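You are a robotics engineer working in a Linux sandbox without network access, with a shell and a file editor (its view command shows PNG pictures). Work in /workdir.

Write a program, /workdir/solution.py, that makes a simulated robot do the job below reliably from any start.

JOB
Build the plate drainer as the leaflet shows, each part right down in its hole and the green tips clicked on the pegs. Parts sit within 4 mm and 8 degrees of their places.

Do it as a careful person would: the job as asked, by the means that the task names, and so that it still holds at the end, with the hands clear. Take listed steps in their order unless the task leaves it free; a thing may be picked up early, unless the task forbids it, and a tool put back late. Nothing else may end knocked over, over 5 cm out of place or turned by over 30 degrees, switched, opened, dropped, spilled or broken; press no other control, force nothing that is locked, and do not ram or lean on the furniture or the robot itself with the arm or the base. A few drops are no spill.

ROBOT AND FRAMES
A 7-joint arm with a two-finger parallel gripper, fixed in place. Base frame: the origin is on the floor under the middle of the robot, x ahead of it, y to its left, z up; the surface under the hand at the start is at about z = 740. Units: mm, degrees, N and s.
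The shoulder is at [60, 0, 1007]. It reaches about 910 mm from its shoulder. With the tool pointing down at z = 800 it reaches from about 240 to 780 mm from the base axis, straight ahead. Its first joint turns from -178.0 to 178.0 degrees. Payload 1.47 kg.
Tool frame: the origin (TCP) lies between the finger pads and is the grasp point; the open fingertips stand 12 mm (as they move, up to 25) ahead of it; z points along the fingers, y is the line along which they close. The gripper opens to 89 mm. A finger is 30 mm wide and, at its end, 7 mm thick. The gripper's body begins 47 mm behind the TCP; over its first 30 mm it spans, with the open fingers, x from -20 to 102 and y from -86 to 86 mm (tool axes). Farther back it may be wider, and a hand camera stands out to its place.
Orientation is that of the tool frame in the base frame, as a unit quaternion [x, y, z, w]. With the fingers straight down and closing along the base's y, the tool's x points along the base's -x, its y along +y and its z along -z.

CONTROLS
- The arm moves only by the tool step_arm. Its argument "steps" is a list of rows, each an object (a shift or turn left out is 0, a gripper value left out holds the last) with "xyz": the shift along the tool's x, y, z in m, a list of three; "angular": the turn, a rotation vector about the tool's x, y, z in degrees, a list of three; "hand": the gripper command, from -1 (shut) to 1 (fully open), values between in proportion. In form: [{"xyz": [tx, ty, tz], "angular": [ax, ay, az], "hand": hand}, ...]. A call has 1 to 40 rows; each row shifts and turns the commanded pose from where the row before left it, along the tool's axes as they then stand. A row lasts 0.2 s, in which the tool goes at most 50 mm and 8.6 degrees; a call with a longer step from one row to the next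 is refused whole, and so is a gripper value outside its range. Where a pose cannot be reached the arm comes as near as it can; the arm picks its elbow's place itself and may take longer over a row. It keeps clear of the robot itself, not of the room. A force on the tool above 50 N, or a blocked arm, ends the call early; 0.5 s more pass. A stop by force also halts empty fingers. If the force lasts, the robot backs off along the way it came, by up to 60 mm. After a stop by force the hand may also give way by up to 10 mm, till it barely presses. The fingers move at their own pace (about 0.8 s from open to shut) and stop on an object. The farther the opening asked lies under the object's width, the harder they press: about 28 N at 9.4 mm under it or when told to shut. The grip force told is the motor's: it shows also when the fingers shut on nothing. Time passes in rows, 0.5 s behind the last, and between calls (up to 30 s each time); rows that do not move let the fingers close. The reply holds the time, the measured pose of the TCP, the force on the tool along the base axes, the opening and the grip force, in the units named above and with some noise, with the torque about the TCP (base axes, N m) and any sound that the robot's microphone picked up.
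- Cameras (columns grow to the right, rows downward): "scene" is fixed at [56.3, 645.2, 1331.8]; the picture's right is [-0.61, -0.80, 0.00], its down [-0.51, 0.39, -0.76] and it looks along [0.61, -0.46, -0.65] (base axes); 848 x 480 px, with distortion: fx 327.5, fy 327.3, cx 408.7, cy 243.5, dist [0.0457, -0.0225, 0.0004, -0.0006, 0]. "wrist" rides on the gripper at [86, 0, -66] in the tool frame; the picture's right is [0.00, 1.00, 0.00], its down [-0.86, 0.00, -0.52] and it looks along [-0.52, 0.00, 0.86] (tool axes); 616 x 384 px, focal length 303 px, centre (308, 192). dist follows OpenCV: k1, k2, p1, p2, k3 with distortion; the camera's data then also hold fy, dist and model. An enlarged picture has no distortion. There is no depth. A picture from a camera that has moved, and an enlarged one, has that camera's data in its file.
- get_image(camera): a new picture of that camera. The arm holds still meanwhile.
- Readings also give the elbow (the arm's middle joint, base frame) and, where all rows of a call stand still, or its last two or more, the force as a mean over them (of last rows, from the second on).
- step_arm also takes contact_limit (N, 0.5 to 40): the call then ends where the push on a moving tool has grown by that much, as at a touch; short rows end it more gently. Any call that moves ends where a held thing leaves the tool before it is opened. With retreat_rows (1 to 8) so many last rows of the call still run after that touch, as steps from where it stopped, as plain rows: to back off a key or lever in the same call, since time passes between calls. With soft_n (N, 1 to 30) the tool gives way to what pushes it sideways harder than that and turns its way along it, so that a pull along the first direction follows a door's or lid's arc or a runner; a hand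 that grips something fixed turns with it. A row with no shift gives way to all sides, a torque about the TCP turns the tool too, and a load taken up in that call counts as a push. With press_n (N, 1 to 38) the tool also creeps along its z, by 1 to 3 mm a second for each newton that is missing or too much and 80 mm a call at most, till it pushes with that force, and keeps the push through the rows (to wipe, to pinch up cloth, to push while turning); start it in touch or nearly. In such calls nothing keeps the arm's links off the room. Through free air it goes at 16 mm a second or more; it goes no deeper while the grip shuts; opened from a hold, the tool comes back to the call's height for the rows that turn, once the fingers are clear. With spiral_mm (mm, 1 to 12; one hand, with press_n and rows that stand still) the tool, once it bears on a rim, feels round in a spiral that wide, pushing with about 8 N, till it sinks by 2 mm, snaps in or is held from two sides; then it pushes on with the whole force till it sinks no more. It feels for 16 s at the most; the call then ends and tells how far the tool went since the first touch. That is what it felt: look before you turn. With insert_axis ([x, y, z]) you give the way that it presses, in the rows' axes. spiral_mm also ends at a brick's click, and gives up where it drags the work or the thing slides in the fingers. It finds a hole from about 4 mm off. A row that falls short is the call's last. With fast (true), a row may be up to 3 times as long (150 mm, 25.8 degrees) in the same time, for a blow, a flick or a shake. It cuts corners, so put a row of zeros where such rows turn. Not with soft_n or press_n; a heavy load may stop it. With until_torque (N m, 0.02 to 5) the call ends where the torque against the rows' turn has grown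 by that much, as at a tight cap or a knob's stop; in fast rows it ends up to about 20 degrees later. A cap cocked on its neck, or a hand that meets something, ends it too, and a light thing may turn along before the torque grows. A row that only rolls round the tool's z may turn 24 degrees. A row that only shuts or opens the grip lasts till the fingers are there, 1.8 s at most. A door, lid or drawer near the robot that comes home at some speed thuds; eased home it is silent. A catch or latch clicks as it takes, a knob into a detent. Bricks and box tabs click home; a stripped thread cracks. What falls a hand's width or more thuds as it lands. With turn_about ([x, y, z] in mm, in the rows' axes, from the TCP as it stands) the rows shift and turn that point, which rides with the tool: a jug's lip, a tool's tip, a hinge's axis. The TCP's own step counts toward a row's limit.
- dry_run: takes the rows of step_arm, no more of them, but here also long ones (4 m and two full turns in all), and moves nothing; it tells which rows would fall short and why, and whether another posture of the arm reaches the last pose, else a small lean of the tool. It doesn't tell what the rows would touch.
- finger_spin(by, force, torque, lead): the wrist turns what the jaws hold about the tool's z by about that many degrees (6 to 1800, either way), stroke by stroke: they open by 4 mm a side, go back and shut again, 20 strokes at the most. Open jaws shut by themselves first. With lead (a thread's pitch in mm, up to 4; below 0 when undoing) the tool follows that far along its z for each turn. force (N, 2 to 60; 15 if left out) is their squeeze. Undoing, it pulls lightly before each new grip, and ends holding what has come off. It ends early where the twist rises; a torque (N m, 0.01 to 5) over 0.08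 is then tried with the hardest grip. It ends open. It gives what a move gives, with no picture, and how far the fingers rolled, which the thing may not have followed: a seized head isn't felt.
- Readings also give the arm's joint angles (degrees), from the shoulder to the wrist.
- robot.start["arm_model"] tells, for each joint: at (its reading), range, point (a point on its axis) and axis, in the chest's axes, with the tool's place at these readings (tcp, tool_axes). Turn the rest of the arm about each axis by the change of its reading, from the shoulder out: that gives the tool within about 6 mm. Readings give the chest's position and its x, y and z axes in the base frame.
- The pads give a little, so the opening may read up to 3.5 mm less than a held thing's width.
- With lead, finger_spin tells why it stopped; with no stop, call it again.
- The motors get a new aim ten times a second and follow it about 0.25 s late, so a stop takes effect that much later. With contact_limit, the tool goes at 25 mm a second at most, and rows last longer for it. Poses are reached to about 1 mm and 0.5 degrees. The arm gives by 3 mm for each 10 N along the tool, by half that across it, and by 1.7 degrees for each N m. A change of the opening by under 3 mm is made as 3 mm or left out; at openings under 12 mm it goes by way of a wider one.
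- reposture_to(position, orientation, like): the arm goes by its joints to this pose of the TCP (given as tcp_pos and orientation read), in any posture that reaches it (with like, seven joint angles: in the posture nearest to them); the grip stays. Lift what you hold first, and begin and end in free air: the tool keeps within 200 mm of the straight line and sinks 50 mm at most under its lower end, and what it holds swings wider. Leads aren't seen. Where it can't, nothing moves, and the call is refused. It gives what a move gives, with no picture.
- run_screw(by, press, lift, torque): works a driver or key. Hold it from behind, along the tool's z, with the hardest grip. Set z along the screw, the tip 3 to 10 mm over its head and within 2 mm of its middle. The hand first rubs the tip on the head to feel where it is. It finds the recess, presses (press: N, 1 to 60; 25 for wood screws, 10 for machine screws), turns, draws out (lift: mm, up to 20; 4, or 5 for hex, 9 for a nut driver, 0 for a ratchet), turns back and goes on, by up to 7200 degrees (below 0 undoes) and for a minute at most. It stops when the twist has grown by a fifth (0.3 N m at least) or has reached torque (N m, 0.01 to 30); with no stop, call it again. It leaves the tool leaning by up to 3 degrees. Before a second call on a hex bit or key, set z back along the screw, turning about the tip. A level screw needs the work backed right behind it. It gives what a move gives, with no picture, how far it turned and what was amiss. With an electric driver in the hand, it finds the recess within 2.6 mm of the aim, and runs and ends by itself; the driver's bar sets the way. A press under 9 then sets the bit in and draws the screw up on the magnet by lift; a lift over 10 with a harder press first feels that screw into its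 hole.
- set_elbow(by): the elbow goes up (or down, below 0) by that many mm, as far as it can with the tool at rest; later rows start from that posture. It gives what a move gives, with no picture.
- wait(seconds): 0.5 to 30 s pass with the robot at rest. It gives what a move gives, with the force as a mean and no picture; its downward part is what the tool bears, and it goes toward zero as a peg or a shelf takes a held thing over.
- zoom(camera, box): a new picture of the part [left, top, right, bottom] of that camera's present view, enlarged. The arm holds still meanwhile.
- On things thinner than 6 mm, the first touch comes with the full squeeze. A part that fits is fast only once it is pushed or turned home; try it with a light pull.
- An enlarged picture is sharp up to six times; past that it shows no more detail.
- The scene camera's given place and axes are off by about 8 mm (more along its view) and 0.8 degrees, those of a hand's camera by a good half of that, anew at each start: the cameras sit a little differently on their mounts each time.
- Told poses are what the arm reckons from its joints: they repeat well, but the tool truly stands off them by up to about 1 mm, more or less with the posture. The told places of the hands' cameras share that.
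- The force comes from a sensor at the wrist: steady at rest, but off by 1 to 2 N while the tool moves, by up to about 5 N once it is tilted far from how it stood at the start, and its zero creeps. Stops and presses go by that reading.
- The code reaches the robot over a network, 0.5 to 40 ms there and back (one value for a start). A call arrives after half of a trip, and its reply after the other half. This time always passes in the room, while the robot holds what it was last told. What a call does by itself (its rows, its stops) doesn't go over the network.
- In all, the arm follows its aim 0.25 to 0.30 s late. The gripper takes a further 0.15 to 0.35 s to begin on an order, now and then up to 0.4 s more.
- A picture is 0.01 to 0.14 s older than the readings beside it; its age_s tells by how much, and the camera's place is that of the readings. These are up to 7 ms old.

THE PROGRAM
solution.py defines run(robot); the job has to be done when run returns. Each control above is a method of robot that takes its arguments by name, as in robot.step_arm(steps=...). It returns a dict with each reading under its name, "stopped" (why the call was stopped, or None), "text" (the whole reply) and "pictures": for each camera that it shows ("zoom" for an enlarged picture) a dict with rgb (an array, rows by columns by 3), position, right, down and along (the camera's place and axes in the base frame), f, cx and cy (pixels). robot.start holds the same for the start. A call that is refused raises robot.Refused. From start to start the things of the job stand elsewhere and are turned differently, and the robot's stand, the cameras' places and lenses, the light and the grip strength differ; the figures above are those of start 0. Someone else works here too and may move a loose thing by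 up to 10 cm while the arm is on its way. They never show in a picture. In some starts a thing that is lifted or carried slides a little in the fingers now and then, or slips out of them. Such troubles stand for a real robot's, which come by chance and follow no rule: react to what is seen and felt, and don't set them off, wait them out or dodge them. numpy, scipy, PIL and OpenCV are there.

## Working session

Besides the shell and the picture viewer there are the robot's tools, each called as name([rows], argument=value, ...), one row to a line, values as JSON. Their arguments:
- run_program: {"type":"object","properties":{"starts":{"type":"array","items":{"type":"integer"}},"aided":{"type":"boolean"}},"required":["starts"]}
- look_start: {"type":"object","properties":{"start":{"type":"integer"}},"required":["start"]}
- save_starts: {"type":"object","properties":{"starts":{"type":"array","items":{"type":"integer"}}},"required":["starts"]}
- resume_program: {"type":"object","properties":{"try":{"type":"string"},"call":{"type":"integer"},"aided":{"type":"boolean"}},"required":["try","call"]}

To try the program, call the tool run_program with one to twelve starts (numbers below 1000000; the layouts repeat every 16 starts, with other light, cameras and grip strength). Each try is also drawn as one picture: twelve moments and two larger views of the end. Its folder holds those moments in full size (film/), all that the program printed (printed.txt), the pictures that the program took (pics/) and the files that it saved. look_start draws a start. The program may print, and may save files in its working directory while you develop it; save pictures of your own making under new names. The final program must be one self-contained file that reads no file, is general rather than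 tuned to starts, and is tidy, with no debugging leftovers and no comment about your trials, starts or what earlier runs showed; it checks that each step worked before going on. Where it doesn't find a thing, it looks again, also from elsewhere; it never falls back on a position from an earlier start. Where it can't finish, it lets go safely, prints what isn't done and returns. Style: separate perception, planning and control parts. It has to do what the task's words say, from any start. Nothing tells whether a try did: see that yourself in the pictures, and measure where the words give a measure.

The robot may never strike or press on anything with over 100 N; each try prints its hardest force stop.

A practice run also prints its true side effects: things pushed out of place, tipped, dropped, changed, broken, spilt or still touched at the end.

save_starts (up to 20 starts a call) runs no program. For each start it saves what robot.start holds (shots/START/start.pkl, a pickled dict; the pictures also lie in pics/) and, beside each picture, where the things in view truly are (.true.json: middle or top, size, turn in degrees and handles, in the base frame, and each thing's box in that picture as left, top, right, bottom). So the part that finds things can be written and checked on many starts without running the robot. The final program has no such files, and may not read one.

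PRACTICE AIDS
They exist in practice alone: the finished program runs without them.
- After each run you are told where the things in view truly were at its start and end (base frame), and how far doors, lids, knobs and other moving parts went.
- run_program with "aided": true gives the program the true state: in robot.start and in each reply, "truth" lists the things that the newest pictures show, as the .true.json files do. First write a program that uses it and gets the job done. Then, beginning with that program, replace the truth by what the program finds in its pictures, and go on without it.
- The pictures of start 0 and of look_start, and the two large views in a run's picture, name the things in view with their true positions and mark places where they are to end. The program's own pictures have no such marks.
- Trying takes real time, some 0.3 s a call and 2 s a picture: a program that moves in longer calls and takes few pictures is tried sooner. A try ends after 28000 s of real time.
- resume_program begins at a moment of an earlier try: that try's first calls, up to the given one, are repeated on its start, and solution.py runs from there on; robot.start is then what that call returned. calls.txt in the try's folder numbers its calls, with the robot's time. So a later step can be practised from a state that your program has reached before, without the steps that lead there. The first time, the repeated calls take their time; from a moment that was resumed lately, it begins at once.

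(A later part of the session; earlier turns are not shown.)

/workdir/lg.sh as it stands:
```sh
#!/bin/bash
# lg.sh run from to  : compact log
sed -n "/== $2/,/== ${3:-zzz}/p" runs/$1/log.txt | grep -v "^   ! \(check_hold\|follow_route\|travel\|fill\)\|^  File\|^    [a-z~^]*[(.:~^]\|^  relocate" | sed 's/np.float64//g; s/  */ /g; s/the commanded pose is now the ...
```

run_program(starts=[112,113,114,115,116,117,118,119,120,121,122,123])

```text
start 112: the program ran to its end; ended at 2110 s after 1492 calls; force stops 0; side effects: none; picture: runs/036_start112/film.png
truly, at the start (base frame, mm): tall plate hoop middle [490.0, 559.0, 804.0], turned -90.0 degrees; tall plate hoop middle [490.0, 493.0, 804.0], turned -90.0 degrees; tall plate hoop middle [490.0, 460.0, 804.0], turned -90.0 degrees; tall plate hoop middle [490.0, 394.0, 804.0], turned -90.0 degrees; low saucer hoop middle [490.0, 522.0, 788.0], turned -90.0 degrees; low saucer hoop middle [490.0, 423.0, 788.0], turned -90.0 degrees; low saucer hoop middle [490.0, 357.0, 788.0], turned -90.0 degrees; glass peg middle [445.0, -80.0, 807.0], turned -90.0 degrees; glass peg middle [445.0, -136.0, 807.0], turned -90.0 degrees; glass peg middle [445.0, -192.0, 807.0], turned -90.0 degrees; glass peg middle [445.0, -248.0, 807.0], turned -90.0 degrees; cutlery pot middle [726.0, -226.0, 768.0], turned 90.0 degrees; pot drain insert middle [565.0, -230.0, 809.0], turned 33.0 degrees; peg tip middle [302.0, -67.0, 751.0], turned -9.0 degrees; peg tip middle [304.0, -163.0, 751.0], turned 109.0 degrees; peg tip middle [368.0, -226.0, 761.0], turned 91.0 degrees
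truly, at the end (base frame, mm): tall plate hoop middle [460.0, 200.0, 812.0], turned -90.0 degrees; tall plate hoop middle [461.0, 230.0, 812.0], turned -90.0 degrees; tall plate hoop middle [460.0, 260.0, 812.0], turned -90.0 degrees; tall plate hoop middle [461.0, 290.0, 812.0], turned -90.0 degrees; low saucer hoop middle [461.0, 110.0, 796.0], turned -90.0 degrees; low saucer hoop middle [461.0, 140.0, 796.0], turned -90.0 degrees; low saucer hoop middle [461.0, 170.0, 796.0], turned 90.0 degrees; glass peg middle [568.0, 265.0, 815.0], turned -56.0 degrees; glass peg middle [568.0, 185.0, 815.0], turned -179.0 degrees; glass peg middle [568.0, 105.0, 815.0], turned 169.0 degrees; glass peg middle [569.0, 25.0, 815.0], turned 164.0 degrees; cutlery pot middle [460.0, 30.0, 805.0], turned 177.0 degrees; pot drain insert middle [441.0, -419.0, 799.0], turned 12.0 degrees; peg tip middle [568.0, 265.0, 872.0], turned 75.0 degrees; peg tip middle [568.0, 185.0, 872.0], turned 121.0 degrees; peg tip middle [568.0, 105.0, 872.0], turned 2.0 degrees
Stopped: insert could not be put in. Not done: insert.  insert {'relocate': 11, 'SHORT': 1, 'press 4 ': 123, 'press 7 ': 4, 'check q': 40, 'snap': 4, 'left the': 2}
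cpu 172 calls 1492

start 113: the program ran to its end; ended at 703 s after 442 calls; force stops 0; side effects: none; picture: runs/036_start113/film.png
truly, at the start (base frame, mm): tall plate hoop middle [-13.0, 777.0, 804.0], turned -45.0 degrees; tall plate hoop middle [34.0, 730.0, 804.0], turned -45.0 degrees; tall plate hoop middle [57.0, 707.0, 804.0], turned -45.0 degrees; tall plate hoop middle [104.0, 660.0, 804.0], turned -45.0 degrees; low saucer hoop middle [13.0, 751.0, 788.0], turned -45.0 degrees; low saucer hoop middle [83.0, 681.0, 788.0], turned -45.0 degrees; low saucer hoop middle [129.0, 634.0, 788.0], turned -45.0 degrees; glass peg middle [407.0, 293.0, 807.0], turned -45.0 degrees; glass peg middle [446.0, 254.0, 807.0], turned -45.0 degrees; glass peg middle [486.0, 214.0, 807.0], turned -45.0 degrees; glass peg middle [525.0, 175.0, 807.0], turned -45.0 degrees; cutlery pot middle [607.0, 363.0, 797.0], turned 128.0 degrees; pot drain insert middle [547.0, 286.0, 809.0], turned -134.0 degrees; peg tip middle [273.0, 294.0, 761.0], turned 113.0 degrees; peg tip middle [349.0, 175.0, 761.0], turned -77.0 degrees; peg tip middle [457.0, 200.0, 761.0], turned -60.0 degrees
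truly, at the end (base frame, mm): tall plate hoop middle [220.0, 503.0, 812.0], turned -45.0 degrees; tall plate hoop middle [198.0, 524.0, 812.0], turned -45.0 degrees; tall plate hoop middle [177.0, 545.0, 812.0], turned -45.0 degrees; tall plate hoop middle [156.0, 567.0, 812.0], turned -45.0 degrees; low saucer hoop middle [284.0, 439.0, 796.0], turned -45.0 degrees; low saucer hoop middle [239.0, 483.0, 796.0], turned -45.0 degrees; low saucer hoop middle [262.0, 460.0, 796.0], turned -45.0 degrees; glass peg middle [249.0, 624.0, 815.0], turned -162.0 degrees; glass peg middle [306.0, 568.0, 815.0], turned 136.0 degrees; glass peg middle [363.0, 512.0, 815.0], turned -57.0 degrees; glass peg middle [419.0, 455.0, 815.0], turned 130.0 degrees; cutlery pot middle [339.0, 383.0, 805.0], turned -66.0 degrees; pot drain insert middle [339.0, 383.0, 821.0], turned -119.0 degrees; peg tip middle [249.0, 624.0, 872.0], turned 73.0 degrees; peg tip middle [306.0, 568.0, 872.0], turned -13.0 degrees; peg tip middle [363.0, 512.0, 872.0], turned 27.0 degrees
The plate drainer is built.  insert {'relocate': 2, 'press 4 ': 13, 'press 7 ': 4, 'check q': 36, 'snap': 4, 'left the': 1}
cpu 66 calls 442

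start 114: the program ran to its end; ended at 951 s after 564 calls; force stops 0; side effects: none; picture: runs/036_start114/film.png
truly, at the start (base frame, mm): tall plate hoop middle [-13.0, 777.0, 804.0], turned -45.0 degrees; tall plate hoop middle [34.0, 730.0, 804.0], turned -45.0 degrees; tall plate hoop middle [57.0, 707.0, 804.0], turned -45.0 degrees; tall plate hoop middle [104.0, 660.0, 804.0], turned -45.0 degrees; low saucer hoop middle [13.0, 751.0, 788.0], turned -45.0 degrees; low saucer hoop middle [83.0, 681.0, 788.0], turned -45.0 degrees; low saucer hoop middle [129.0, 634.0, 788.0], turned -45.0 degrees; glass peg middle [407.0, 293.0, 807.0], turned -45.0 degrees; glass peg middle [446.0, 254.0, 807.0], turned -45.0 degrees; glass peg middle [486.0, 214.0, 807.0], turned -45.0 degrees; glass peg middle [525.0, 175.0, 807.0], turned -45.0 degrees; cutlery pot middle [634.0, 343.0, 797.0], turned 55.0 degrees; pot drain insert middle [513.0, 387.0, 809.0], turned 32.0 degrees; peg tip middle [271.0, 258.0, 761.0], turned -117.0 degrees; peg tip middle [404.0, 216.0, 761.0], turned 19.0 degrees; peg tip middle [406.0, 74.0, 749.0], turned -42.0 degrees
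truly, at the end (base frame, mm): tall plate hoop middle [220.0, 502.0, 812.0], turned -45.0 degrees; tall plate hoop middle [198.0, 524.0, 812.0], turned -45.0 degrees; tall plate hoop middle [177.0, 545.0, 812.0], turned -45.0 degrees; tall plate hoop middle [155.0, 565.0, 812.0], turned -45.0 degrees; low saucer hoop middle [261.0, 461.0, 796.0], turned -45.0 degrees; low saucer hoop middle [241.0, 481.0, 796.0], turned -45.0 degrees; low saucer hoop middle [282.0, 440.0, 796.0], turned -45.0 degrees; glass peg middle [250.0, 624.0, 815.0], turned -14.0 degrees; glass peg middle [306.0, 568.0, 815.0], turned -18.0 degrees; glass peg middle [420.0, 454.0, 815.0], turned -15.0 degrees; cutlery pot middle [339.0, 382.0, 805.0], turned 68.0 degrees; pot drain insert middle [338.0, 382.0, 821.0], turned -165.0 degrees; peg tip middle [250.0, 625.0, 871.0], turned -125.0 degrees; peg tip middle [306.0, 568.0, 872.0], turned 67.0 degrees; peg tip middle [420.0, 454.0, 872.0], turned -121.0 degrees; peg tip middle [363.0, 511.0, 872.0], turned -159.0 degrees
The plate drainer is built.  insert {'relocate': 4, 'SHORT': 1, 'press 4 ': 13, 'press 7 ': 4, 'check q': 40, 'snap': 4, 'left the': 3}
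cpu 122 calls 564

start 115: the program ran to its end; ended at 858 s after 518 calls; force stops 0; side effects: none; picture: runs/036_start115/film.png
truly, at the start (base frame, mm): tall plate hoop middle [128.0, 635.0, 804.0], turned -45.0 degrees; tall plate hoop middle [175.0, 589.0, 804.0], turned -45.0 degrees; tall plate hoop middle [198.0, 565.0, 804.0], turned -45.0 degrees; tall plate hoop middle [245.0, 519.0, 804.0], turned -45.0 degrees; low saucer hoop middle [154.0, 610.0, 788.0], turned -45.0 degrees; low saucer hoop middle [224.0, 540.0, 788.0], turned -45.0 degrees; low saucer hoop middle [271.0, 493.0, 788.0], turned -45.0 degrees; glass peg middle [548.0, 152.0, 807.0], turned -45.0 degrees; glass peg middle [588.0, 112.0, 807.0], turned -45.0 degrees; glass peg middle [627.0, 73.0, 807.0], turned -45.0 degrees; glass peg middle [667.0, 33.0, 807.0], turned -45.0 degrees; cutlery pot middle [854.0, 239.0, 768.0], turned 127.0 degrees; pot drain insert middle [662.0, 194.0, 809.0], turned 133.0 degrees; peg tip middle [552.0, 100.0, 761.0], turned 32.0 degrees; peg tip middle [501.0, 23.0, 761.0], turned 26.0 degrees; peg tip middle [519.0, -39.0, 749.0], turned -41.0 degrees
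truly, at the end (base frame, mm): tall plate hoop middle [361.0, 362.0, 812.0], turned -45.0 degrees; tall plate hoop middle [340.0, 382.0, 812.0], turned -45.0 degrees; tall plate hoop middle [319.0, 404.0, 812.0], turned -45.0 degrees; tall plate hoop middle [298.0, 425.0, 812.0], turned -45.0 degrees; low saucer hoop middle [423.0, 298.0, 796.0], turned 135.0 degrees; low saucer hoop middle [402.0, 320.0, 796.0], turned -45.0 degrees; low saucer hoop middle [383.0, 340.0, 796.0], turned 135.0 degrees; glass peg middle [504.0, 370.0, 815.0], turned 173.0 degrees; glass peg middle [561.0, 314.0, 815.0], turned 153.0 degrees; cutlery pot middle [480.0, 241.0, 805.0], turned -28.0 degrees; pot drain insert middle [480.0, 240.0, 821.0], turned 148.0 degrees; peg tip middle [391.0, 483.0, 872.0], turned 166.0 degrees; peg tip middle [448.0, 426.0, 872.0], turned -119.0 degrees; peg tip middle [561.0, 314.0, 872.0], turned 152.0 degrees; peg tip middle [504.0, 370.0, 872.0], turned -44.0 degrees; drainer base middle [428.0, 350.0, 763.0], turned -45.0 degrees
The plate drainer is built.  insert {'relocate': 1, 'press 4 ': 14, 'press 7 ': 4, 'check q': 42, 'snap': 4, 'left the': 1}
cpu 91 calls 518

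start 116: the program ran to its end; ended at 807 s after 532 calls; force stops 0; side effects: none; picture: runs/036_start116/film.png
truly, at the start (base frame, mm): tall plate hoop middle [93.0, 671.0, 804.0], turned -45.0 degrees; tall plate hoop middle [140.0, 624.0, 804.0], turned -45.0 degrees; tall plate hoop middle [163.0, 601.0, 804.0], turned -45.0 degrees; tall plate hoop middle [210.0, 554.0, 804.0], turned -45.0 degrees; low saucer hoop middle [119.0, 645.0, 788.0], turned -45.0 degrees; low saucer hoop middle [189.0, 575.0, 788.0], turned -45.0 degrees; low saucer hoop middle [235.0, 528.0, 788.0], turned -45.0 degrees; glass peg middle [513.0, 187.0, 807.0], turned -45.0 degrees; glass peg middle [552.0, 148.0, 807.0], turned -45.0 degrees; glass peg middle [592.0, 108.0, 807.0], turned -45.0 degrees; glass peg middle [631.0, 69.0, 807.0], turned -45.0 degrees; cutlery pot middle [592.0, 261.0, 797.0], turned 106.0 degrees; pot drain insert middle [720.0, 246.0, 809.0], turned -57.0 degrees; peg tip middle [398.0, 101.0, 751.0], turned 157.0 degrees; peg tip middle [499.0, 107.0, 761.0], turned -98.0 degrees; peg tip middle [501.0, -4.0, 749.0], turned -53.0 degrees
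truly, at the end (base frame, mm): tall plate hoop middle [326.0, 397.0, 812.0], turned -45.0 degrees; tall plate hoop middle [305.0, 417.0, 812.0], turned -45.0 degrees; tall plate hoop middle [284.0, 439.0, 812.0], turned -45.0 degrees; tall plate hoop middle [262.0, 460.0, 812.0], turned -45.0 degrees; low saucer hoop middle [390.0, 333.0, 796.0], turned -45.0 degrees; low saucer hoop middle [368.0, 353.0, 796.0], turned -45.0 degrees; low saucer hoop middle [346.0, 375.0, 796.0], turned 135.0 degrees; glass peg middle [356.0, 519.0, 815.0], turned -2.0 degrees; glass peg middle [412.0, 462.0, 815.0], turned -53.0 degrees; glass peg middle [468.0, 405.0, 815.0], turned -12.0 degrees; glass peg middle [525.0, 349.0, 815.0], turned -151.0 degrees; cutlery pot middle [446.0, 276.0, 805.0], turned 119.0 degrees; pot drain insert middle [447.0, 276.0, 821.0], turned 53.0 degrees; peg tip middle [412.0, 462.0, 872.0], turned 65.0 degrees; peg tip middle [469.0, 405.0, 872.0], turned 179.0 degrees; peg tip middle [356.0, 519.0, 872.0], turned -136.0 degrees
The plate drainer is built.  insert {'press 4 ': 13, 'press 7 ': 4, 'check q': 50, 'snap': 4}
cpu 57 calls 532

start 117: the program ran to its end; ended at 670 s after 455 calls; force stops 0; side effects: none; picture: runs/036_start117/film.png
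truly, at the start (base frame, mm): tall plate hoop middle [440.0, 558.0, 804.0], turned -90.0 degrees; tall plate hoop middle [440.0, 492.0, 804.0], turned -90.0 degrees; tall plate hoop middle [440.0, 459.0, 804.0], turned -90.0 degrees; tall plate hoop middle [440.0, 393.0, 804.0], turned -90.0 degrees; low saucer hoop middle [440.0, 522.0, 788.0], turned -90.0 degrees; low saucer hoop middle [440.0, 423.0, 788.0], turned -90.0 degrees; low saucer hoop middle [440.0, 357.0, 788.0], turned -90.0 degrees; glass peg middle [395.0, -80.0, 807.0], turned -90.0 degrees; glass peg middle [395.0, -136.0, 807.0], turned -90.0 degrees; glass peg middle [395.0, -192.0, 807.0], turned -90.0 degrees; glass peg middle [395.0, -248.0, 807.0], turned -90.0 degrees; cutlery pot middle [507.0, -186.0, 797.0], turned 89.0 degrees; pot drain insert middle [594.0, -136.0, 809.0], turned -162.0 degrees; peg tip middle [312.0, 0.0, 761.0], turned 146.0 degrees; peg tip middle [357.0, -101.0, 761.0], turned 135.0 degrees; peg tip middle [272.0, -202.0, 761.0], turned -18.0 degrees
truly, at the end (base frame, mm): tall plate hoop middle [411.0, 199.0, 812.0], turned -90.0 degrees; tall plate hoop middle [411.0, 230.0, 812.0], turned -90.0 degrees; tall plate hoop middle [411.0, 260.0, 812.0], turned -90.0 degrees; tall plate hoop middle [411.0, 290.0, 812.0], turned -90.0 degrees; low saucer hoop middle [410.0, 110.0, 796.0], turned -90.0 degrees; low saucer hoop middle [410.0, 140.0, 796.0], turned -90.0 degrees; low saucer hoop middle [410.0, 172.0, 796.0], turned 90.0 degrees; glass peg middle [518.0, 265.0, 815.0], turned -63.0 degrees; glass peg middle [518.0, 185.0, 815.0], turned 16.0 degrees; glass peg middle [518.0, 105.0, 815.0], turned -6.0 degrees; glass peg middle [518.0, 25.0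, 815.0], turned -124.0 degrees; cutlery pot middle [411.0, 30.0, 805.0], turned 23.0 degrees; pot drain insert middle [410.0, 30.0, 821.0], turned 31.0 degrees; peg tip middle [519.0, 265.0, 871.0], turned 175.0 degrees; peg tip middle [518.0, 185.0, 872.0], turned 159.0 degrees; peg tip middle [518.0, 105.0, 871.0], turned 34.0 degrees
The plate drainer is built.  insert {'SHORT': 1, 'press 4 ': 13, 'press 7 ': 4, 'check q': 42, 'snap': 4}
cpu 40 calls 455

start 118: the program ran to its end; ended at 933 s after 576 calls; force stops 0; side effects: none; picture: runs/036_start118/film.png
truly, at the start (base frame, mm): tall plate hoop middle [22.0, 741.0, 804.0], turned -45.0 degrees; tall plate hoop middle [69.0, 695.0, 804.0], turned -45.0 degrees; tall plate hoop middle [92.0, 671.0, 804.0], turned -45.0 degrees; tall plate hoop middle [139.0, 625.0, 804.0], turned -45.0 degrees; low saucer hoop middle [48.0, 716.0, 788.0], turned -45.0 degrees; low saucer hoop middle [118.0, 646.0, 788.0], turned -45.0 degrees; low saucer hoop middle [165.0, 599.0, 788.0], turned -45.0 degrees; glass peg middle [442.0, 258.0, 807.0], turned -45.0 degrees; glass peg middle [482.0, 218.0, 807.0], turned -45.0 degrees; glass peg middle [521.0, 179.0, 807.0], turned -45.0 degrees; glass peg middle [561.0, 139.0, 807.0], turned -45.0 degrees; cutlery pot middle [565.0, 306.0, 797.0], turned -150.0 degrees; pot drain insert middle [696.0, 432.0, 756.0], turned 130.0 degrees; peg tip middle [345.0, 238.0, 761.0], turned -74.0 degrees; peg tip middle [409.0, 126.0, 761.0], turned 70.0 degrees; peg tip middle [495.0, 158.0, 761.0], turned 49.0 degrees
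truly, at the end (base frame, mm): tall plate hoop middle [255.0, 467.0, 812.0], turned -45.0 degrees; tall plate hoop middle [233.0, 489.0, 812.0], turned -45.0 degrees; tall plate hoop middle [213.0, 510.0, 812.0], turned -45.0 degrees; tall plate hoop middle [194.0, 528.0, 812.0], turned -45.0 degrees; low saucer hoop middle [319.0, 403.0, 796.0], turned -45.0 degrees; low saucer hoop middle [296.0, 425.0, 796.0], turned -45.0 degrees; low saucer hoop middle [275.0, 446.0, 796.0], turned 135.0 degrees; glass peg middle [285.0, 589.0, 815.0], turned 162.0 degrees; glass peg middle [342.0, 533.0, 815.0], turned 108.0 degrees; glass peg middle [398.0, 476.0, 815.0], turned 83.0 degrees; glass peg middle [455.0, 420.0, 815.0], turned -115.0 degrees; cutlery pot middle [375.0, 347.0, 805.0], turned -144.0 degrees; pot drain insert middle [374.0, 347.0, 821.0], turned -79.0 degrees; peg tip middle [285.0, 589.0, 872.0], turned 29.0 degrees; peg tip middle [342.0, 533.0, 872.0], turned 21.0 degrees; peg tip middle [398.0, 476.0, 871.0], turned 43.0 degrees
The plate drainer is built.  insert {'relocate': 1, 'press 4 ': 13, 'press 7 ': 4, 'check q': 50, 'snap': 4, 'left the': 1}
cpu 120 calls 576

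start 119: the program ran to its end; ended at 617 s after 410 calls; force stops 0; side effects: none; picture: runs/036_start119/film.png
truly, at the start (base frame, mm): tall plate hoop middle [22.0, 741.0, 804.0], turned -45.0 degrees; tall plate hoop middle [69.0, 695.0, 804.0], turned -45.0 degrees; tall plate hoop middle [92.0, 671.0, 804.0], turned -45.0 degrees; tall plate hoop middle [139.0, 625.0, 804.0], turned -45.0 degrees; low saucer hoop middle [48.0, 716.0, 788.0], turned -45.0 degrees; low saucer hoop middle [118.0, 646.0, 788.0], turned -45.0 degrees; low saucer hoop middle [165.0, 599.0, 788.0], turned -45.0 degrees; glass peg middle [442.0, 258.0, 807.0], turned -45.0 degrees; glass peg middle [482.0, 218.0, 807.0], turned -45.0 degrees; glass peg middle [521.0, 179.0, 807.0], turned -45.0 degrees; glass peg middle [561.0, 139.0, 807.0], turned -45.0 degrees; cutlery pot middle [514.0, 302.0, 797.0], turned -38.0 degrees; pot drain insert middle [625.0, 304.0, 809.0], turned 119.0 degrees; peg tip middle [312.0, 257.0, 761.0], turned 86.0 degrees; peg tip middle [425.0, 210.0, 761.0], turned -124.0 degrees; peg tip middle [507.0, 135.0, 761.0], turned -102.0 degrees
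truly, at the end (base frame, mm): tall plate hoop middle [255.0, 467.0, 812.0], turned -45.0 degrees; tall plate hoop middle [234.0, 488.0, 812.0], turned -45.0 degrees; tall plate hoop middle [213.0, 509.0, 812.0], turned -45.0 degrees; tall plate hoop middle [192.0, 530.0, 812.0], turned -45.0 degrees; low saucer hoop middle [318.0, 402.0, 796.0], turned -45.0 degrees; low saucer hoop middle [297.0, 424.0, 796.0], turned -45.0 degrees; low saucer hoop middle [276.0, 445.0, 796.0], turned 135.0 degrees; glass peg middle [285.0, 589.0, 815.0], turned 55.0 degrees; glass peg middle [342.0, 533.0, 815.0], turned 173.0 degrees; glass peg middle [399.0, 476.0, 815.0], turned -6.0 degrees; glass peg middle [455.0, 419.0, 815.0], turned -55.0 degrees; cutlery pot middle [374.0, 346.0, 805.0], turned -102.0 degrees; pot drain insert middle [373.0, 346.0, 821.0], turned 59.0 degrees; peg tip middle [285.0, 589.0, 871.0], turned -136.0 degrees; peg tip middle [342.0, 533.0, 872.0], turned 90.0 degrees; peg tip middle [399.0, 476.0, 872.0], turned -77.0 degrees
The plate drainer is built.  insert {'press 4 ': 13, 'press 7 ': 4, 'check q': 38, 'snap': 4}
cpu 40 calls 410

start 120: the program ran to its end; ended at 636 s after 441 calls; force stops 0; side effects: none; picture: runs/036_start120/film.png
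truly, at the start (base frame, mm): tall plate hoop middle [93.0, 741.0, 804.0], turned -45.0 degrees; tall plate hoop middle [140.0, 695.0, 804.0], turned -45.0 degrees; tall plate hoop middle [163.0, 671.0, 804.0], turned -45.0 degrees; tall plate hoop middle [210.0, 625.0, 804.0], turned -45.0 degrees; low saucer hoop middle [119.0, 716.0, 788.0], turned -45.0 degrees; low saucer hoop middle [189.0, 646.0, 788.0], turned -45.0 degrees; low saucer hoop middle [235.0, 599.0, 788.0], turned -45.0 degrees; glass peg middle [513.0, 258.0, 807.0], turned -45.0 degrees; glass peg middle [552.0, 218.0, 807.0], turned -45.0 degrees; glass peg middle [592.0, 179.0, 807.0], turned -45.0 degrees; glass peg middle [631.0, 139.0, 807.0], turned -45.0 degrees; cutlery pot middle [651.0, 354.0, 797.0], turned 13.0 degrees; pot drain insert middle [736.0, 306.0, 809.0], turned -1.0 degrees; peg tip middle [451.0, 236.0, 761.0], turned -35.0 degrees; peg tip middle [507.0, 190.0, 761.0], turned -63.0 degrees; peg tip middle [523.0, 97.0, 761.0], turned 73.0 degrees
truly, at the end (base frame, mm): tall plate hoop middle [326.0, 467.0, 812.0], turned -45.0 degrees; tall plate hoop middle [304.0, 489.0, 812.0], turned -45.0 degrees; tall plate hoop middle [283.0, 509.0, 812.0], turned -45.0 degrees; tall plate hoop middle [262.0, 531.0, 812.0], turned -45.0 degrees; low saucer hoop middle [389.0, 403.0, 796.0], turned -45.0 degrees; low saucer hoop middle [367.0, 425.0, 796.0], turned -45.0 degrees; low saucer hoop middle [347.0, 445.0, 796.0], turned 135.0 degrees; glass peg middle [356.0, 589.0, 815.0], turned 155.0 degrees; glass peg middle [413.0, 532.0, 815.0], turned -60.0 degrees; glass peg middle [469.0, 476.0, 815.0], turned -66.0 degrees; glass peg middle [525.0, 420.0, 815.0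], turned -121.0 degrees; cutlery pot middle [446.0, 345.0, 805.0], turned 104.0 degrees; pot drain insert middle [446.0, 344.0, 821.0], turned 31.0 degrees; peg tip middle [356.0, 589.0, 872.0], turned -94.0 degrees; peg tip middle [413.0, 532.0, 872.0], turned -2.0 degrees; peg tip middle [469.0, 476.0, 872.0], turned 150.0 degrees
The plate drainer is built.  insert {'press 4 ': 14, 'press 7 ': 5, 'check q': 42, 'snap': 4}
cpu 44 calls 441

start 121: the program ran to its end; ended at 675 s after 453 calls; force stops 0; side effects: none; picture: runs/036_start121/film.png
truly, at the start (base frame, mm): tall plate hoop middle [-13.0, 777.0, 804.0], turned -45.0 degrees; tall plate hoop middle [34.0, 730.0, 804.0], turned -45.0 degrees; tall plate hoop middle [57.0, 707.0, 804.0], turned -45.0 degrees; tall plate hoop middle [104.0, 660.0, 804.0], turned -45.0 degrees; low saucer hoop middle [13.0, 751.0, 788.0], turned -45.0 degrees; low saucer hoop middle [83.0, 681.0, 788.0], turned -45.0 degrees; low saucer hoop middle [129.0, 634.0, 788.0], turned -45.0 degrees; glass peg middle [407.0, 293.0, 807.0], turned -45.0 degrees; glass peg middle [446.0, 254.0, 807.0], turned -45.0 degrees; glass peg middle [486.0, 214.0, 807.0], turned -45.0 degrees; glass peg middle [525.0, 175.0, 807.0], turned -45.0 degrees; cutlery pot middle [527.0, 405.0, 797.0], turned -13.0 degrees; pot drain insert middle [580.0, 290.0, 809.0], turned -45.0 degrees; peg tip middle [274.0, 267.0, 761.0], turned -48.0 degrees; peg tip middle [327.0, 175.0, 751.0], turned 91.0 degrees; peg tip middle [450.0, 200.0, 761.0], turned -139.0 degrees
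truly, at the end (base frame, mm): tall plate hoop middle [220.0, 502.0, 812.0], turned -45.0 degrees; tall plate hoop middle [198.0, 523.0, 812.0], turned -45.0 degrees; tall plate hoop middle [177.0, 545.0, 812.0], turned -45.0 degrees; tall plate hoop middle [156.0, 566.0, 812.0], turned -45.0 degrees; low saucer hoop middle [262.0, 459.0, 796.0], turned -45.0 degrees; low saucer hoop middle [241.0, 481.0, 796.0], turned -45.0 degrees; low saucer hoop middle [282.0, 438.0, 796.0], turned 135.0 degrees; glass peg middle [306.0, 568.0, 815.0], turned 2.0 degrees; glass peg middle [362.0, 512.0, 815.0], turned -20.0 degrees; glass peg middle [419.0, 455.0, 815.0], turned -14.0 degrees; cutlery pot middle [339.0, 382.0, 805.0], turned 15.0 degrees; pot drain insert middle [338.0, 382.0, 821.0], turned -16.0 degrees; peg tip middle [250.0, 625.0, 872.0], turned 177.0 degrees; peg tip middle [306.0, 568.0, 872.0], turned 44.0 degrees; peg tip middle [363.0, 512.0, 872.0], turned 122.0 degrees; peg tip middle [419.0, 455.0, 872.0], turned 169.0 degrees
The plate drainer is built.  insert {'press 4 ': 13, 'press 7 ': 4, 'check q': 46, 'snap': 4}
cpu 51 calls 453

start 122: the program ran to its end; ended at 749 s after 446 calls; force stops 0; side effects: none; picture: runs/036_start122/film.png
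truly, at the start (base frame, mm): tall plate hoop middle [93.0, 741.0, 804.0], turned -45.0 degrees; tall plate hoop middle [140.0, 695.0, 804.0], turned -45.0 degrees; tall plate hoop middle [163.0, 671.0, 804.0], turned -45.0 degrees; tall plate hoop middle [210.0, 625.0, 804.0], turned -45.0 degrees; low saucer hoop middle [119.0, 716.0, 788.0], turned -45.0 degrees; low saucer hoop middle [189.0, 646.0, 788.0], turned -45.0 degrees; low saucer hoop middle [235.0, 599.0, 788.0], turned -45.0 degrees; glass peg middle [513.0, 258.0, 807.0], turned -45.0 degrees; glass peg middle [552.0, 218.0, 807.0], turned -45.0 degrees; glass peg middle [592.0, 179.0, 807.0], turned -45.0 degrees; glass peg middle [631.0, 139.0, 807.0], turned -45.0 degrees; cutlery pot middle [615.0, 325.0, 797.0], turned -45.0 degrees; pot drain insert middle [765.0, 445.0, 756.0], turned -46.0 degrees; peg tip middle [417.0, 197.0, 761.0], turned 140.0 degrees; peg tip middle [474.0, 116.0, 761.0], turned 119.0 degrees; peg tip middle [520.0, 87.0, 761.0], turned -166.0 degrees
truly, at the end (base frame, mm): tall plate hoop middle [326.0, 468.0, 812.0], turned -45.0 degrees; tall plate hoop middle [305.0, 488.0, 812.0], turned -45.0 degrees; tall plate hoop middle [283.0, 510.0, 812.0], turned -45.0 degrees; tall plate hoop middle [262.0, 531.0, 812.0], turned -45.0 degrees; low saucer hoop middle [391.0, 402.0, 796.0], turned -45.0 degrees; low saucer hoop middle [368.0, 424.0, 796.0], turned -45.0 degrees; low saucer hoop middle [347.0, 444.0, 796.0], turned 135.0 degrees; glass peg middle [356.0, 589.0, 815.0], turned 120.0 degrees; glass peg middle [413.0, 532.0, 815.0], turned 3.0 degrees; glass peg middle [469.0, 476.0, 815.0], turned -123.0 degrees; glass peg middle [526.0, 419.0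, 815.0], turned 87.0 degrees; cutlery pot middle [446.0, 346.0, 805.0], turned 69.0 degrees; pot drain insert middle [446.0, 346.0, 821.0], turned -149.0 degrees; peg tip middle [356.0, 589.0, 872.0], turned 9.0 degrees; peg tip middle [413.0, 532.0, 872.0], turned -152.0 degrees; peg tip middle [469.0, 476.0, 872.0], turned -150.0 degrees
The plate drainer is built.  insert {'press 4 ': 13, 'press 7 ': 4, 'check q': 36, 'snap': 4}
cpu 74 calls 446

start 123: the program ran to its end; ended at 742 s after 483 calls; force stops 0; side effects: none; picture: runs/036_start123/film.png
truly, at the start (base frame, mm): tall plate hoop middle [164.0, 671.0, 804.0], turned -45.0 degrees; tall plate hoop middle [210.0, 624.0, 804.0], turned -45.0 degrees; tall plate hoop middle [234.0, 601.0, 804.0], turned -45.0 degrees; tall plate hoop middle [280.0, 554.0, 804.0], turned -45.0 degrees; low saucer hoop middle [190.0, 645.0, 788.0], turned -45.0 degrees; low saucer hoop middle [260.0, 575.0, 788.0], turned -45.0 degrees; low saucer hoop middle [306.0, 528.0, 788.0], turned -45.0 degrees; glass peg middle [583.0, 187.0, 807.0], turned -45.0 degrees; glass peg middle [623.0, 148.0, 807.0], turned -45.0 degrees; glass peg middle [663.0, 108.0, 807.0], turned -45.0 degrees; glass peg middle [702.0, 69.0, 807.0], turned -45.0 degrees; cutlery pot middle [634.0, 252.0, 797.0], turned -133.0 degrees; pot drain insert middle [730.0, 158.0, 809.0], turned 161.0 degrees; peg tip middle [427.0, 123.0, 749.0], turned -47.0 degrees; peg tip middle [547.0, 49.0, 761.0], turned 67.0 degrees; peg tip middle [622.0, 29.0, 761.0], turned 133.0 degrees
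truly, at the end (base frame, mm): tall plate hoop middle [397.0, 396.0, 812.0], turned -45.0 degrees; tall plate hoop middle [375.0, 418.0, 812.0], turned -45.0 degrees; tall plate hoop middle [354.0, 439.0, 812.0], turned -45.0 degrees; tall plate hoop middle [333.0, 460.0, 812.0], turned -45.0 degrees; low saucer hoop middle [459.0, 332.0, 796.0], turned -45.0 degrees; low saucer hoop middle [439.0, 354.0, 796.0], turned -45.0 degrees; low saucer hoop middle [417.0, 375.0, 796.0], turned 135.0 degrees; glass peg middle [427.0, 518.0, 815.0], turned -90.0 degrees; glass peg middle [483.0, 462.0, 815.0], turned -179.0 degrees; glass peg middle [540.0, 405.0, 815.0], turned 172.0 degrees; glass peg middle [596.0, 348.0, 815.0], turned -15.0 degrees; cutlery pot middle [517.0, 276.0, 805.0], turned 155.0 degrees; pot drain insert middle [516.0, 277.0, 821.0], turned -77.0 degrees; peg tip middle [596.0, 348.0, 872.0], turned 165.0 degrees; peg tip middle [427.0, 518.0, 872.0], turned 27.0 degrees; peg tip middle [483.0, 462.0, 872.0], turned -75.0 degrees
The plate drainer is built.  insert {'press 4 ': 13, 'press 7 ': 4, 'check q': 46, 'snap': 4}
cpu 49 calls 483
```

```bash
cd /workdir && W=170 ./lg.sh 036_start112 'pot' 'zzz' | grep -v "snap\|thud" | awk '/press 4 /{n++; if(n>3 && n%12!=0) next} {print}' | head -120
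```

```text
== pot t 720.3 # 464
 inspect 0.65 [ 227. -371. -6.] [ 1. 0.03 -0.01] 
 plan 6.8 lean 20 twist 18 grasp 14 stop [ 40. -288. 3.] cpu 5.0
 confirm q 0.80 moved [ 1.1 0.4 -0.54] tilt 90.1
 inhand q 0.72 foot [-1.58 -0.22 1.75] rot [-0.16 1.2 0.61] w 58.0
 press 2.5 #484 from [[45.4, -286.4, 9.2]] to [[45.8, -286.7, 3.8]] F [0.7, 0.4, 0.2] dt 12.8
 inspect 0.86 [ 33. -280. 3.] [-0.7 -0.71 0. ] 
 plan 3.2 lean 60 twist 65 grasp 3 stop None cpu 0.5
 confirm q 0.79 moved [0.99 1.71 0.41] tilt 90.3
 inhand q 0.93 foot [-1.97 -0.7 -0.81] rot [ 0.12 -0.78 -0.07] w 57.6
 inhand q 0.90 foot [-0.08 -0.32 0.2 ] rot [ 0.08 -0.06 -0.04] w 57.6
 mouth q 0.44 [-0.16 0.01 0.46] tilt 0.0
 press 4 #506 from [[-0.4, 0.3, 1.6]] to [[-0.2, 0.1, -9.7]] F [0.3, 0.8, -0.7] dt 2.2
 press 8 #507 from [[-0.2, 0.1, -9.7]] to [[0.9, 0.0, -18.2]] F [0.3, 1.8, 6.4] dt 2.4
 press 2.6 #509 from [[0.9, 0.0, -18.2]] to [[-0.1, -0.4, -18.1]] F [-0.8, 0.9, 2.3] dt 3.9
 check q 0.59 off [-1.46 0.11 0.18] tilt 0.5
 check q 0.58 off [-0.28 -0.05 1.14] tilt 0.5
== insert t 810.8 # 512
 plan 0.0 lean 0 twist 43 grasp 0 stop None cpu 0.2
 confirm q 0.67 moved [-0.23 -0.47 0.04] tilt 0.6
 inhand q 0.72 foot [-0.97 0.01 1.12] rot [-0.06 -1.07 -0. ] w 15.6
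 mouth q 0.41 [ 1.56 -1.39 -0.19] tilt 0.7
 press 4 #527 from [[0.6, 0.5, 3.6]] to [[0.8, 0.9, 3.5]] F [-0.1, 0.9, 3.8] dt 2.2
 inhand q 0.74 foot [ 1.3 -0.52 0.1 ] rot [0.16 0.02 0. ] w 15.6
 mouth q 0.48 [ 1.51 0.24 -0.01] tilt 0.8
 press 4 #535 from [[0.2, 0.4, 3.4]] to [[0.7, 0.2, 3.5]] F [0.0, 0.7, 4.0] dt 2.2
 inhand q 0.74 foot [-0.95 0.11 0.17] rot [-0.06 -0.64 -0. ] w 15.6
 mouth q 0.40 [-0.08 -0.06 -0.01] tilt 0.7
 inhand q 0.75 foot [-1.62 -0.21 -0.15] rot [ 0.01 -0.83 0. ] w 15.6
 mouth q 0.39 [-0.16 0.31 0.01] tilt 0.6
 inhand q 0.75 foot [-0.39 0.31 0.03] rot [-0.11 -0.32 -0. ] w 15.6
 mouth q 0.42 [ 0.32 -0.07 -0.01] tilt 0.8
 press 4 #590 from [[0.6, -1.3, 3.4]] to [[1.6, -1.2, 3.2]] F [0.4, 0.4, 2.7] dt 2.2
 inhand q 0.81 foot [-3.42 0.22 -0.3 ] rot [-0.05 -0.35 -0. ] w 15.6
 press 2.5 #603 from [[-17.9, -447.7, -106.5]] to [[-18.1, -447.1, -109.7]] F [0.3, 0.8, 2.3] dt 9.6
 hunt insert [ -57. -563. -36.]
 strays 3 [(0.65, -58, -562, 26, 1, '')]
 inspect 0.66 [ -55. -563. 23.] [-0. 0. 1.] 
 -> insert [ -55. -563. 23.] 0 missing 0 
 plan 0.0 lean 0 twist -105 grasp 0 stop None cpu 0.2
 confirm q 0.67 moved [-0.88 1.06 0.08] tilt 0.5
 inhand q 0.76 foot [ 1.34 -0.72 -1.34] rot [ 0.17 -0.34 -0. ] w 16.0
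 mouth q 0.38 [-1.44 -1.19 -0.02] tilt 1.0
 inhand q 0.76 foot [ 1.63 0.19 -1.12] rot [0.07 0.85 0. ] w 16.0
 mouth q 0.39 [1.48 1.63 0.03] tilt 0.7
 inhand q 0.77 foot [-1.34 -0.33 0.01] rot [-0.02 -1.49 -0. ] w 16.0
 mouth q 0.46 [ 0.3 -0.3 -0.02] tilt 0.9
 inhand q 0.74 foot [-1.17 0.39 0.27] rot [-0.19 -1.28 -0.01] w 16.0
 mouth q 0.45 [-0.49 0.17 0.02] tilt 0.6
 inhand q 0.75 foot [-1.97 -0.34 -0.21] rot [ 0.06 -1.17 0. ] w 16.0
 mouth q 0.38 [ 0.44 0.24 -0. ] tilt 0.9
 press 4 #695 from [[0.9, -1.1, 3.3]] to [[1.6, -0.8, 3.1]] F [0.2, 0.6, 3.7] dt 2.1
 inhand q 0.78 foot [-2.85 -0.03 -0.63] rot [ 0.01 -0.01 0. ] w 16.0
 press 2.5 #707 from [[-19.2, -448.3, -106.3]] to [[-19.1, -447.6, -109.6]] F [-0.2, 0.8, 2.8] dt 6.3
 hunt insert [ -57. -563. -36.]
 strays 3 [(0.68, -58, -564, 24, 0, ''), (0.12, -63, -569, 52, 129, 'X')]
 inspect 0.64 [ -57. -563. 25.] [-0.01 -0. 1. ] 
 -> insert [ -57. -563. 25.] 0 missing 0 
 plan 0.0 lean 0 twist 39 grasp 0 stop None cpu 0.2
 reposture [1.2, -15.7, -50.9] -> [-57.9, -9.3, 0.2]
 confirm q 0.66 moved [ 0.62 -0.3 0.06] tilt 0.7
 inhand q 0.73 foot [-1.49 0.39 -0.34] rot [-0.35 -0.78 -0. ] w 15.6
 mouth q 0.39 [-1.51 -0.58 0. ] tilt 0.4
 inhand q 0.75 foot [ 1.24 -0.61 -1.12] rot [ 0.14 1.08 -0. ] w 15.6
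 mouth q 0.44 [ 0.76 -0.01 -0. ] tilt 0.6
 inhand q 0.70 foot [ 0.19 0.82 -0.15] rot [-0.02 -0.21 0. ] w 15.6
 mouth q 0.44 [0.3 0.52 0.02] tilt 0.5
 inhand q 0.74 foot [-0.79 0.31 0.78] rot [ 0.03 -1.58 0. ] w 15.6
 mouth q 0.48 [-0.65 0.73 -0.02] tilt 0.4
 inhand q 0.76 foot [-0.55 -0.98 -0.04] rot [ 0.17 -0.35 0.01] w 15.6
 mouth q 0.41 [ 0.72 -1.49 -0.01] tilt 0.8
 press 4 #805 from [[0.7, -1.3, 3.4]] to [[1.6, -1.0, 3.2]] F [0.4, -0.1, 4.2] dt 6.6
 inhand q 0.77 foot [-2.6 0.02 -0.32] rot [-0.13 -1.18 -0. ] w 15.6
 press 2.5 #816 from [[-18.1, -447.2, -105.0]] to [[-18.4, -447.6, -109.6]] F [0.1, 0.0, 2.7] dt 3.2
 hunt insert [ -57. -564. -36.]
 strays 3 [(0.74, -57, -563, 25, 1, ''), (0.21, -32, -529, 3, 45, 'X')]
 inspect 0.68 [ -56. -563. 25.] [0. 0.01 1. ] 
 -> insert [ -56. -563. 25.] 1 missing 0 
 plan 0.0 lean 1 twist -105 grasp 0 stop None cpu 0.2
 confirm q 0.70 moved [-0.73 -0.39 -0.05] tilt 0.6
 inhand q 0.78 foot [-0.35 -0.39 -0.55] rot [ 0.15 -0.85 0. ] w 16.0
 mouth q 0.37 [-2. -0.21 -0. ] tilt 0.8
 inhand q 0.77 foot [ 1.47 -0.32 -0.61] rot [0.07 1.11 0. ] w 16.0
 mouth q 0.44 [1.66 0.81 0.02] tilt 0.5
 inhand q 0.74 foot [-0.78 -0.03 -0.22] rot [-0.09 -0.27 -0. ] w 16.0
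 mouth q 0.39 [ 0.06 -0.57 -0.02] tilt 0.7
 inhand q 0.74 foot [-1.25 0.24 -0.2 ] rot [-0.15 -0.28 -0. ] w 16.0
 mouth q 0.43 [-0.42 -0.26 0.01] tilt 0.8
 inhand q 0.76 foot [0.63 0.27 0.75] rot [-0.02 -1.12 0. ] w 16.0
 mouth q 0.40 [ 0.62 -0.15 0. ] tilt 0.9
 press 4 #909 from [[1.0, -1.0, 3.5]] to [[1.7, -1.3, 3.4]] F [-0.4, 0.2, 3.3] dt 2.2
 inhand q 0.80 foot [-1.97 -0.26 -0.59] rot [-0.04 0.01 -0. ] w 16.0
 press 2.5 #920 from [[-17.7, -446.4, -106.2]] to [[-17.5, -447.1, -109.3]] F [-0.4, 0.6, 2.3] dt 3.1
 hunt insert [ -56. -563. -36.]
 strays 3 [(0.69, -56, -563, 26, 0, '')]
 inspect 0.68 [ -56. -563. 27.] [0. 0. 1.] 
 -> insert [ -56. -563. 27.] 0 missing 0 
 plan 0.0 lean 0 twist -101 grasp 0 stop None cpu 0.2
 reposture [21.9, -15.3, -49.9] -> [-34.5, -9.1, -1.3]
 confirm q 0.66 moved [-1.65 -0.83 -0.25] tilt 0.8
 inhand q 0.77 foot [-0.52 -1.04 0.8 ] rot [ 0.32 -0.63 0. ] w 15.6
 mouth q 0.41 [-1.46 2.25 -0. ] tilt 0.5
 inhand q 0.74 foot [ 1.67 0.47 -0.79] rot [-0.04 1.24 0. ] w 15.6
 mouth q 0.42 [ 1.41 -0.94 -0. ] tilt 0.6
 inhand q 0.77 foot [-0.79 -0.43 0.6 ] rot [ 0.05 -1.2 -0. ] w 15.6
 mouth q 0.42 [-0.14 -0.76 -0.01] tilt 0.6
 inhand q 0.76 foot [-0.62 0.92 -0.48] rot [-0.25 0.36 -0. ] w 15.6
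 mouth q 0.40 [ 0.19 0.65 -0.01] tilt 0.5
 inhand q 0.75 foot [-0.94 -0.69 0.02] rot [ 0.09 -0.42 0. ] w 15.6
 mouth q 0.45 [-0.12 -0.11 0.02] tilt 0.6
 press 4 #1014 from [[0.1, -1.3, 3.8]] to [[0.2, -1.0, 3.8]] F [-0.9, 0.5, 3.7] dt 2.2
 inhand q 0.77 foot [-0.75 0.14 0.16] rot [-0.12 -0.2 -0. ] w 15.6
 press 2.5 #1025 from [[-18.6, -448.4, -106.4]] to [[-18.4, -448.5, -109.4]] F [0.2, 0.9, 2.5] dt 3.2
 hunt insert [ -57. -564. -36.]
 strays 3 [(0.68, -57, -564, 25, 0, ''), (0.11, -59, -565, 51, 176, 'X')]
 inspect 0.64 [ -57. -563. 25.] [0.01 0. 1. ] 
 -> insert [ -57. -563. 25.] 0 missing 0 
 plan 0.0 lean 0 twist -107 grasp 0 stop None cpu 0.2
 confirm q 0.70 moved [-1.22 -1.11 -0.08] tilt 0.6
 inhand q 0.78 foot [-0.19 -0.61 -0.15] rot [ 0.17 -0.56 -0. ] w 16.0
```

```bash
cd /workdir && W=170 ./lg.sh 036_start118 'hoop 4' 'hoop 5' | grep -v "snap\|thud" | head -70; for s in 112 113 114 115 116 117 118 119 120 121 122 123; do echo -n "$s: "; for h in 1 2 3 4; do ./lg.sh 036_start$s "hoop $h" "hoop $((h+1))" | grep "check q" | awk 'NR%2==0{printf "%s ", $NF}'; echo -n "| "; done; echo; done
```

```text
== hoop 4 t 494.1 # 348
 plan 0.5 lean 28 twist -48 grasp 3 stop None cpu 0.2
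 confirm q 0.89 moved [-3.27 2.26 -0.14] tilt 9.0
 inhand q 0.91 foot [-0.18 0.23 0.2 ] rot [0.11 0.03 0.06] w 5.5
 mouth q 0.75 [-0.37 0.06 0.04] tilt 0.0
 press 4 #363 from [[0.1, 0.1, 2.6], [0.1, 0.2, 2.6]] to [[-0.2, -0.3, -8.7], [-0.2, -0.2, -8.7]] F [-0.2, 1.5, -0.7] dt 2.2
 press 8 #364 from [[-0.2, -0.3, -8.7], [-0.2, -0.2, -8.7]] to [[0.8, 0.7, -19.1], [0.8, 0.9, -19.0]] F [-1.9, 0.1, 7.1] dt 2.5
 press 2.6 #366 from [[0.8, 0.7, -19.1], [0.8, 0.9, -19.0]] to [[0.3, -0.5, -18.6], [0.3, -0.4, -18.6]] F [-0.7, 1.1, 2.3] dt 4.0
 check q 0.84 off [ 0.52 0.03 -0.01] tilt 0.2
 check q 0.85 off [ 0.49 0.07 -0.14] tilt 0.2
== hoop 5 t 525.4 # 369
112: 1.8 1.9 3.8 0.7 | 0.4 | 1.8 0.3 | 0.1 | 
113: 0.6 | 0.3 | 0.2 | 2.1 0.3 | 
114: 0.2 | 2.4 0.2 | 2.1 2.0 0.1 | 0.5 | 
115: 0.2 | 0.2 | 2.2 1.9 3.1 3.2 0.2 | 0.3 | 
116: 1.3 1.6 4.4 0.3 | 3.3 3.8 0.3 | 2.0 0.3 | 2.4 3.4 0.3 | 
117: 0.3 | 3.0 4.0 0.1 | 3.8 0.2 | 3.2 0.2 | 
118: 1.4 0.5 | 3.8 1.8 3.2 0.2 | 3.6 1.7 3.7 1.7 0.6 | 0.2 | 
119: 0.4 | 1.2 0.3 | 0.3 | 2.9 0.2 | 
120: 0.9 | 1.2 | 1.2 | 1.4 3.7 1.2 3.1 0.6 | 
121: 0.3 | 1.5 2.9 2.3 3.1 4.4 0.2 | 0.2 | 2.0 0.2 | 
122: 0.5 | 0.2 | 2.1 0.1 | 0.1 | 
123: 1.4 4.3 0.5 | 2.4 4.4 0.2 | 1.5 0.4 | 3.3 0.5 | 
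```

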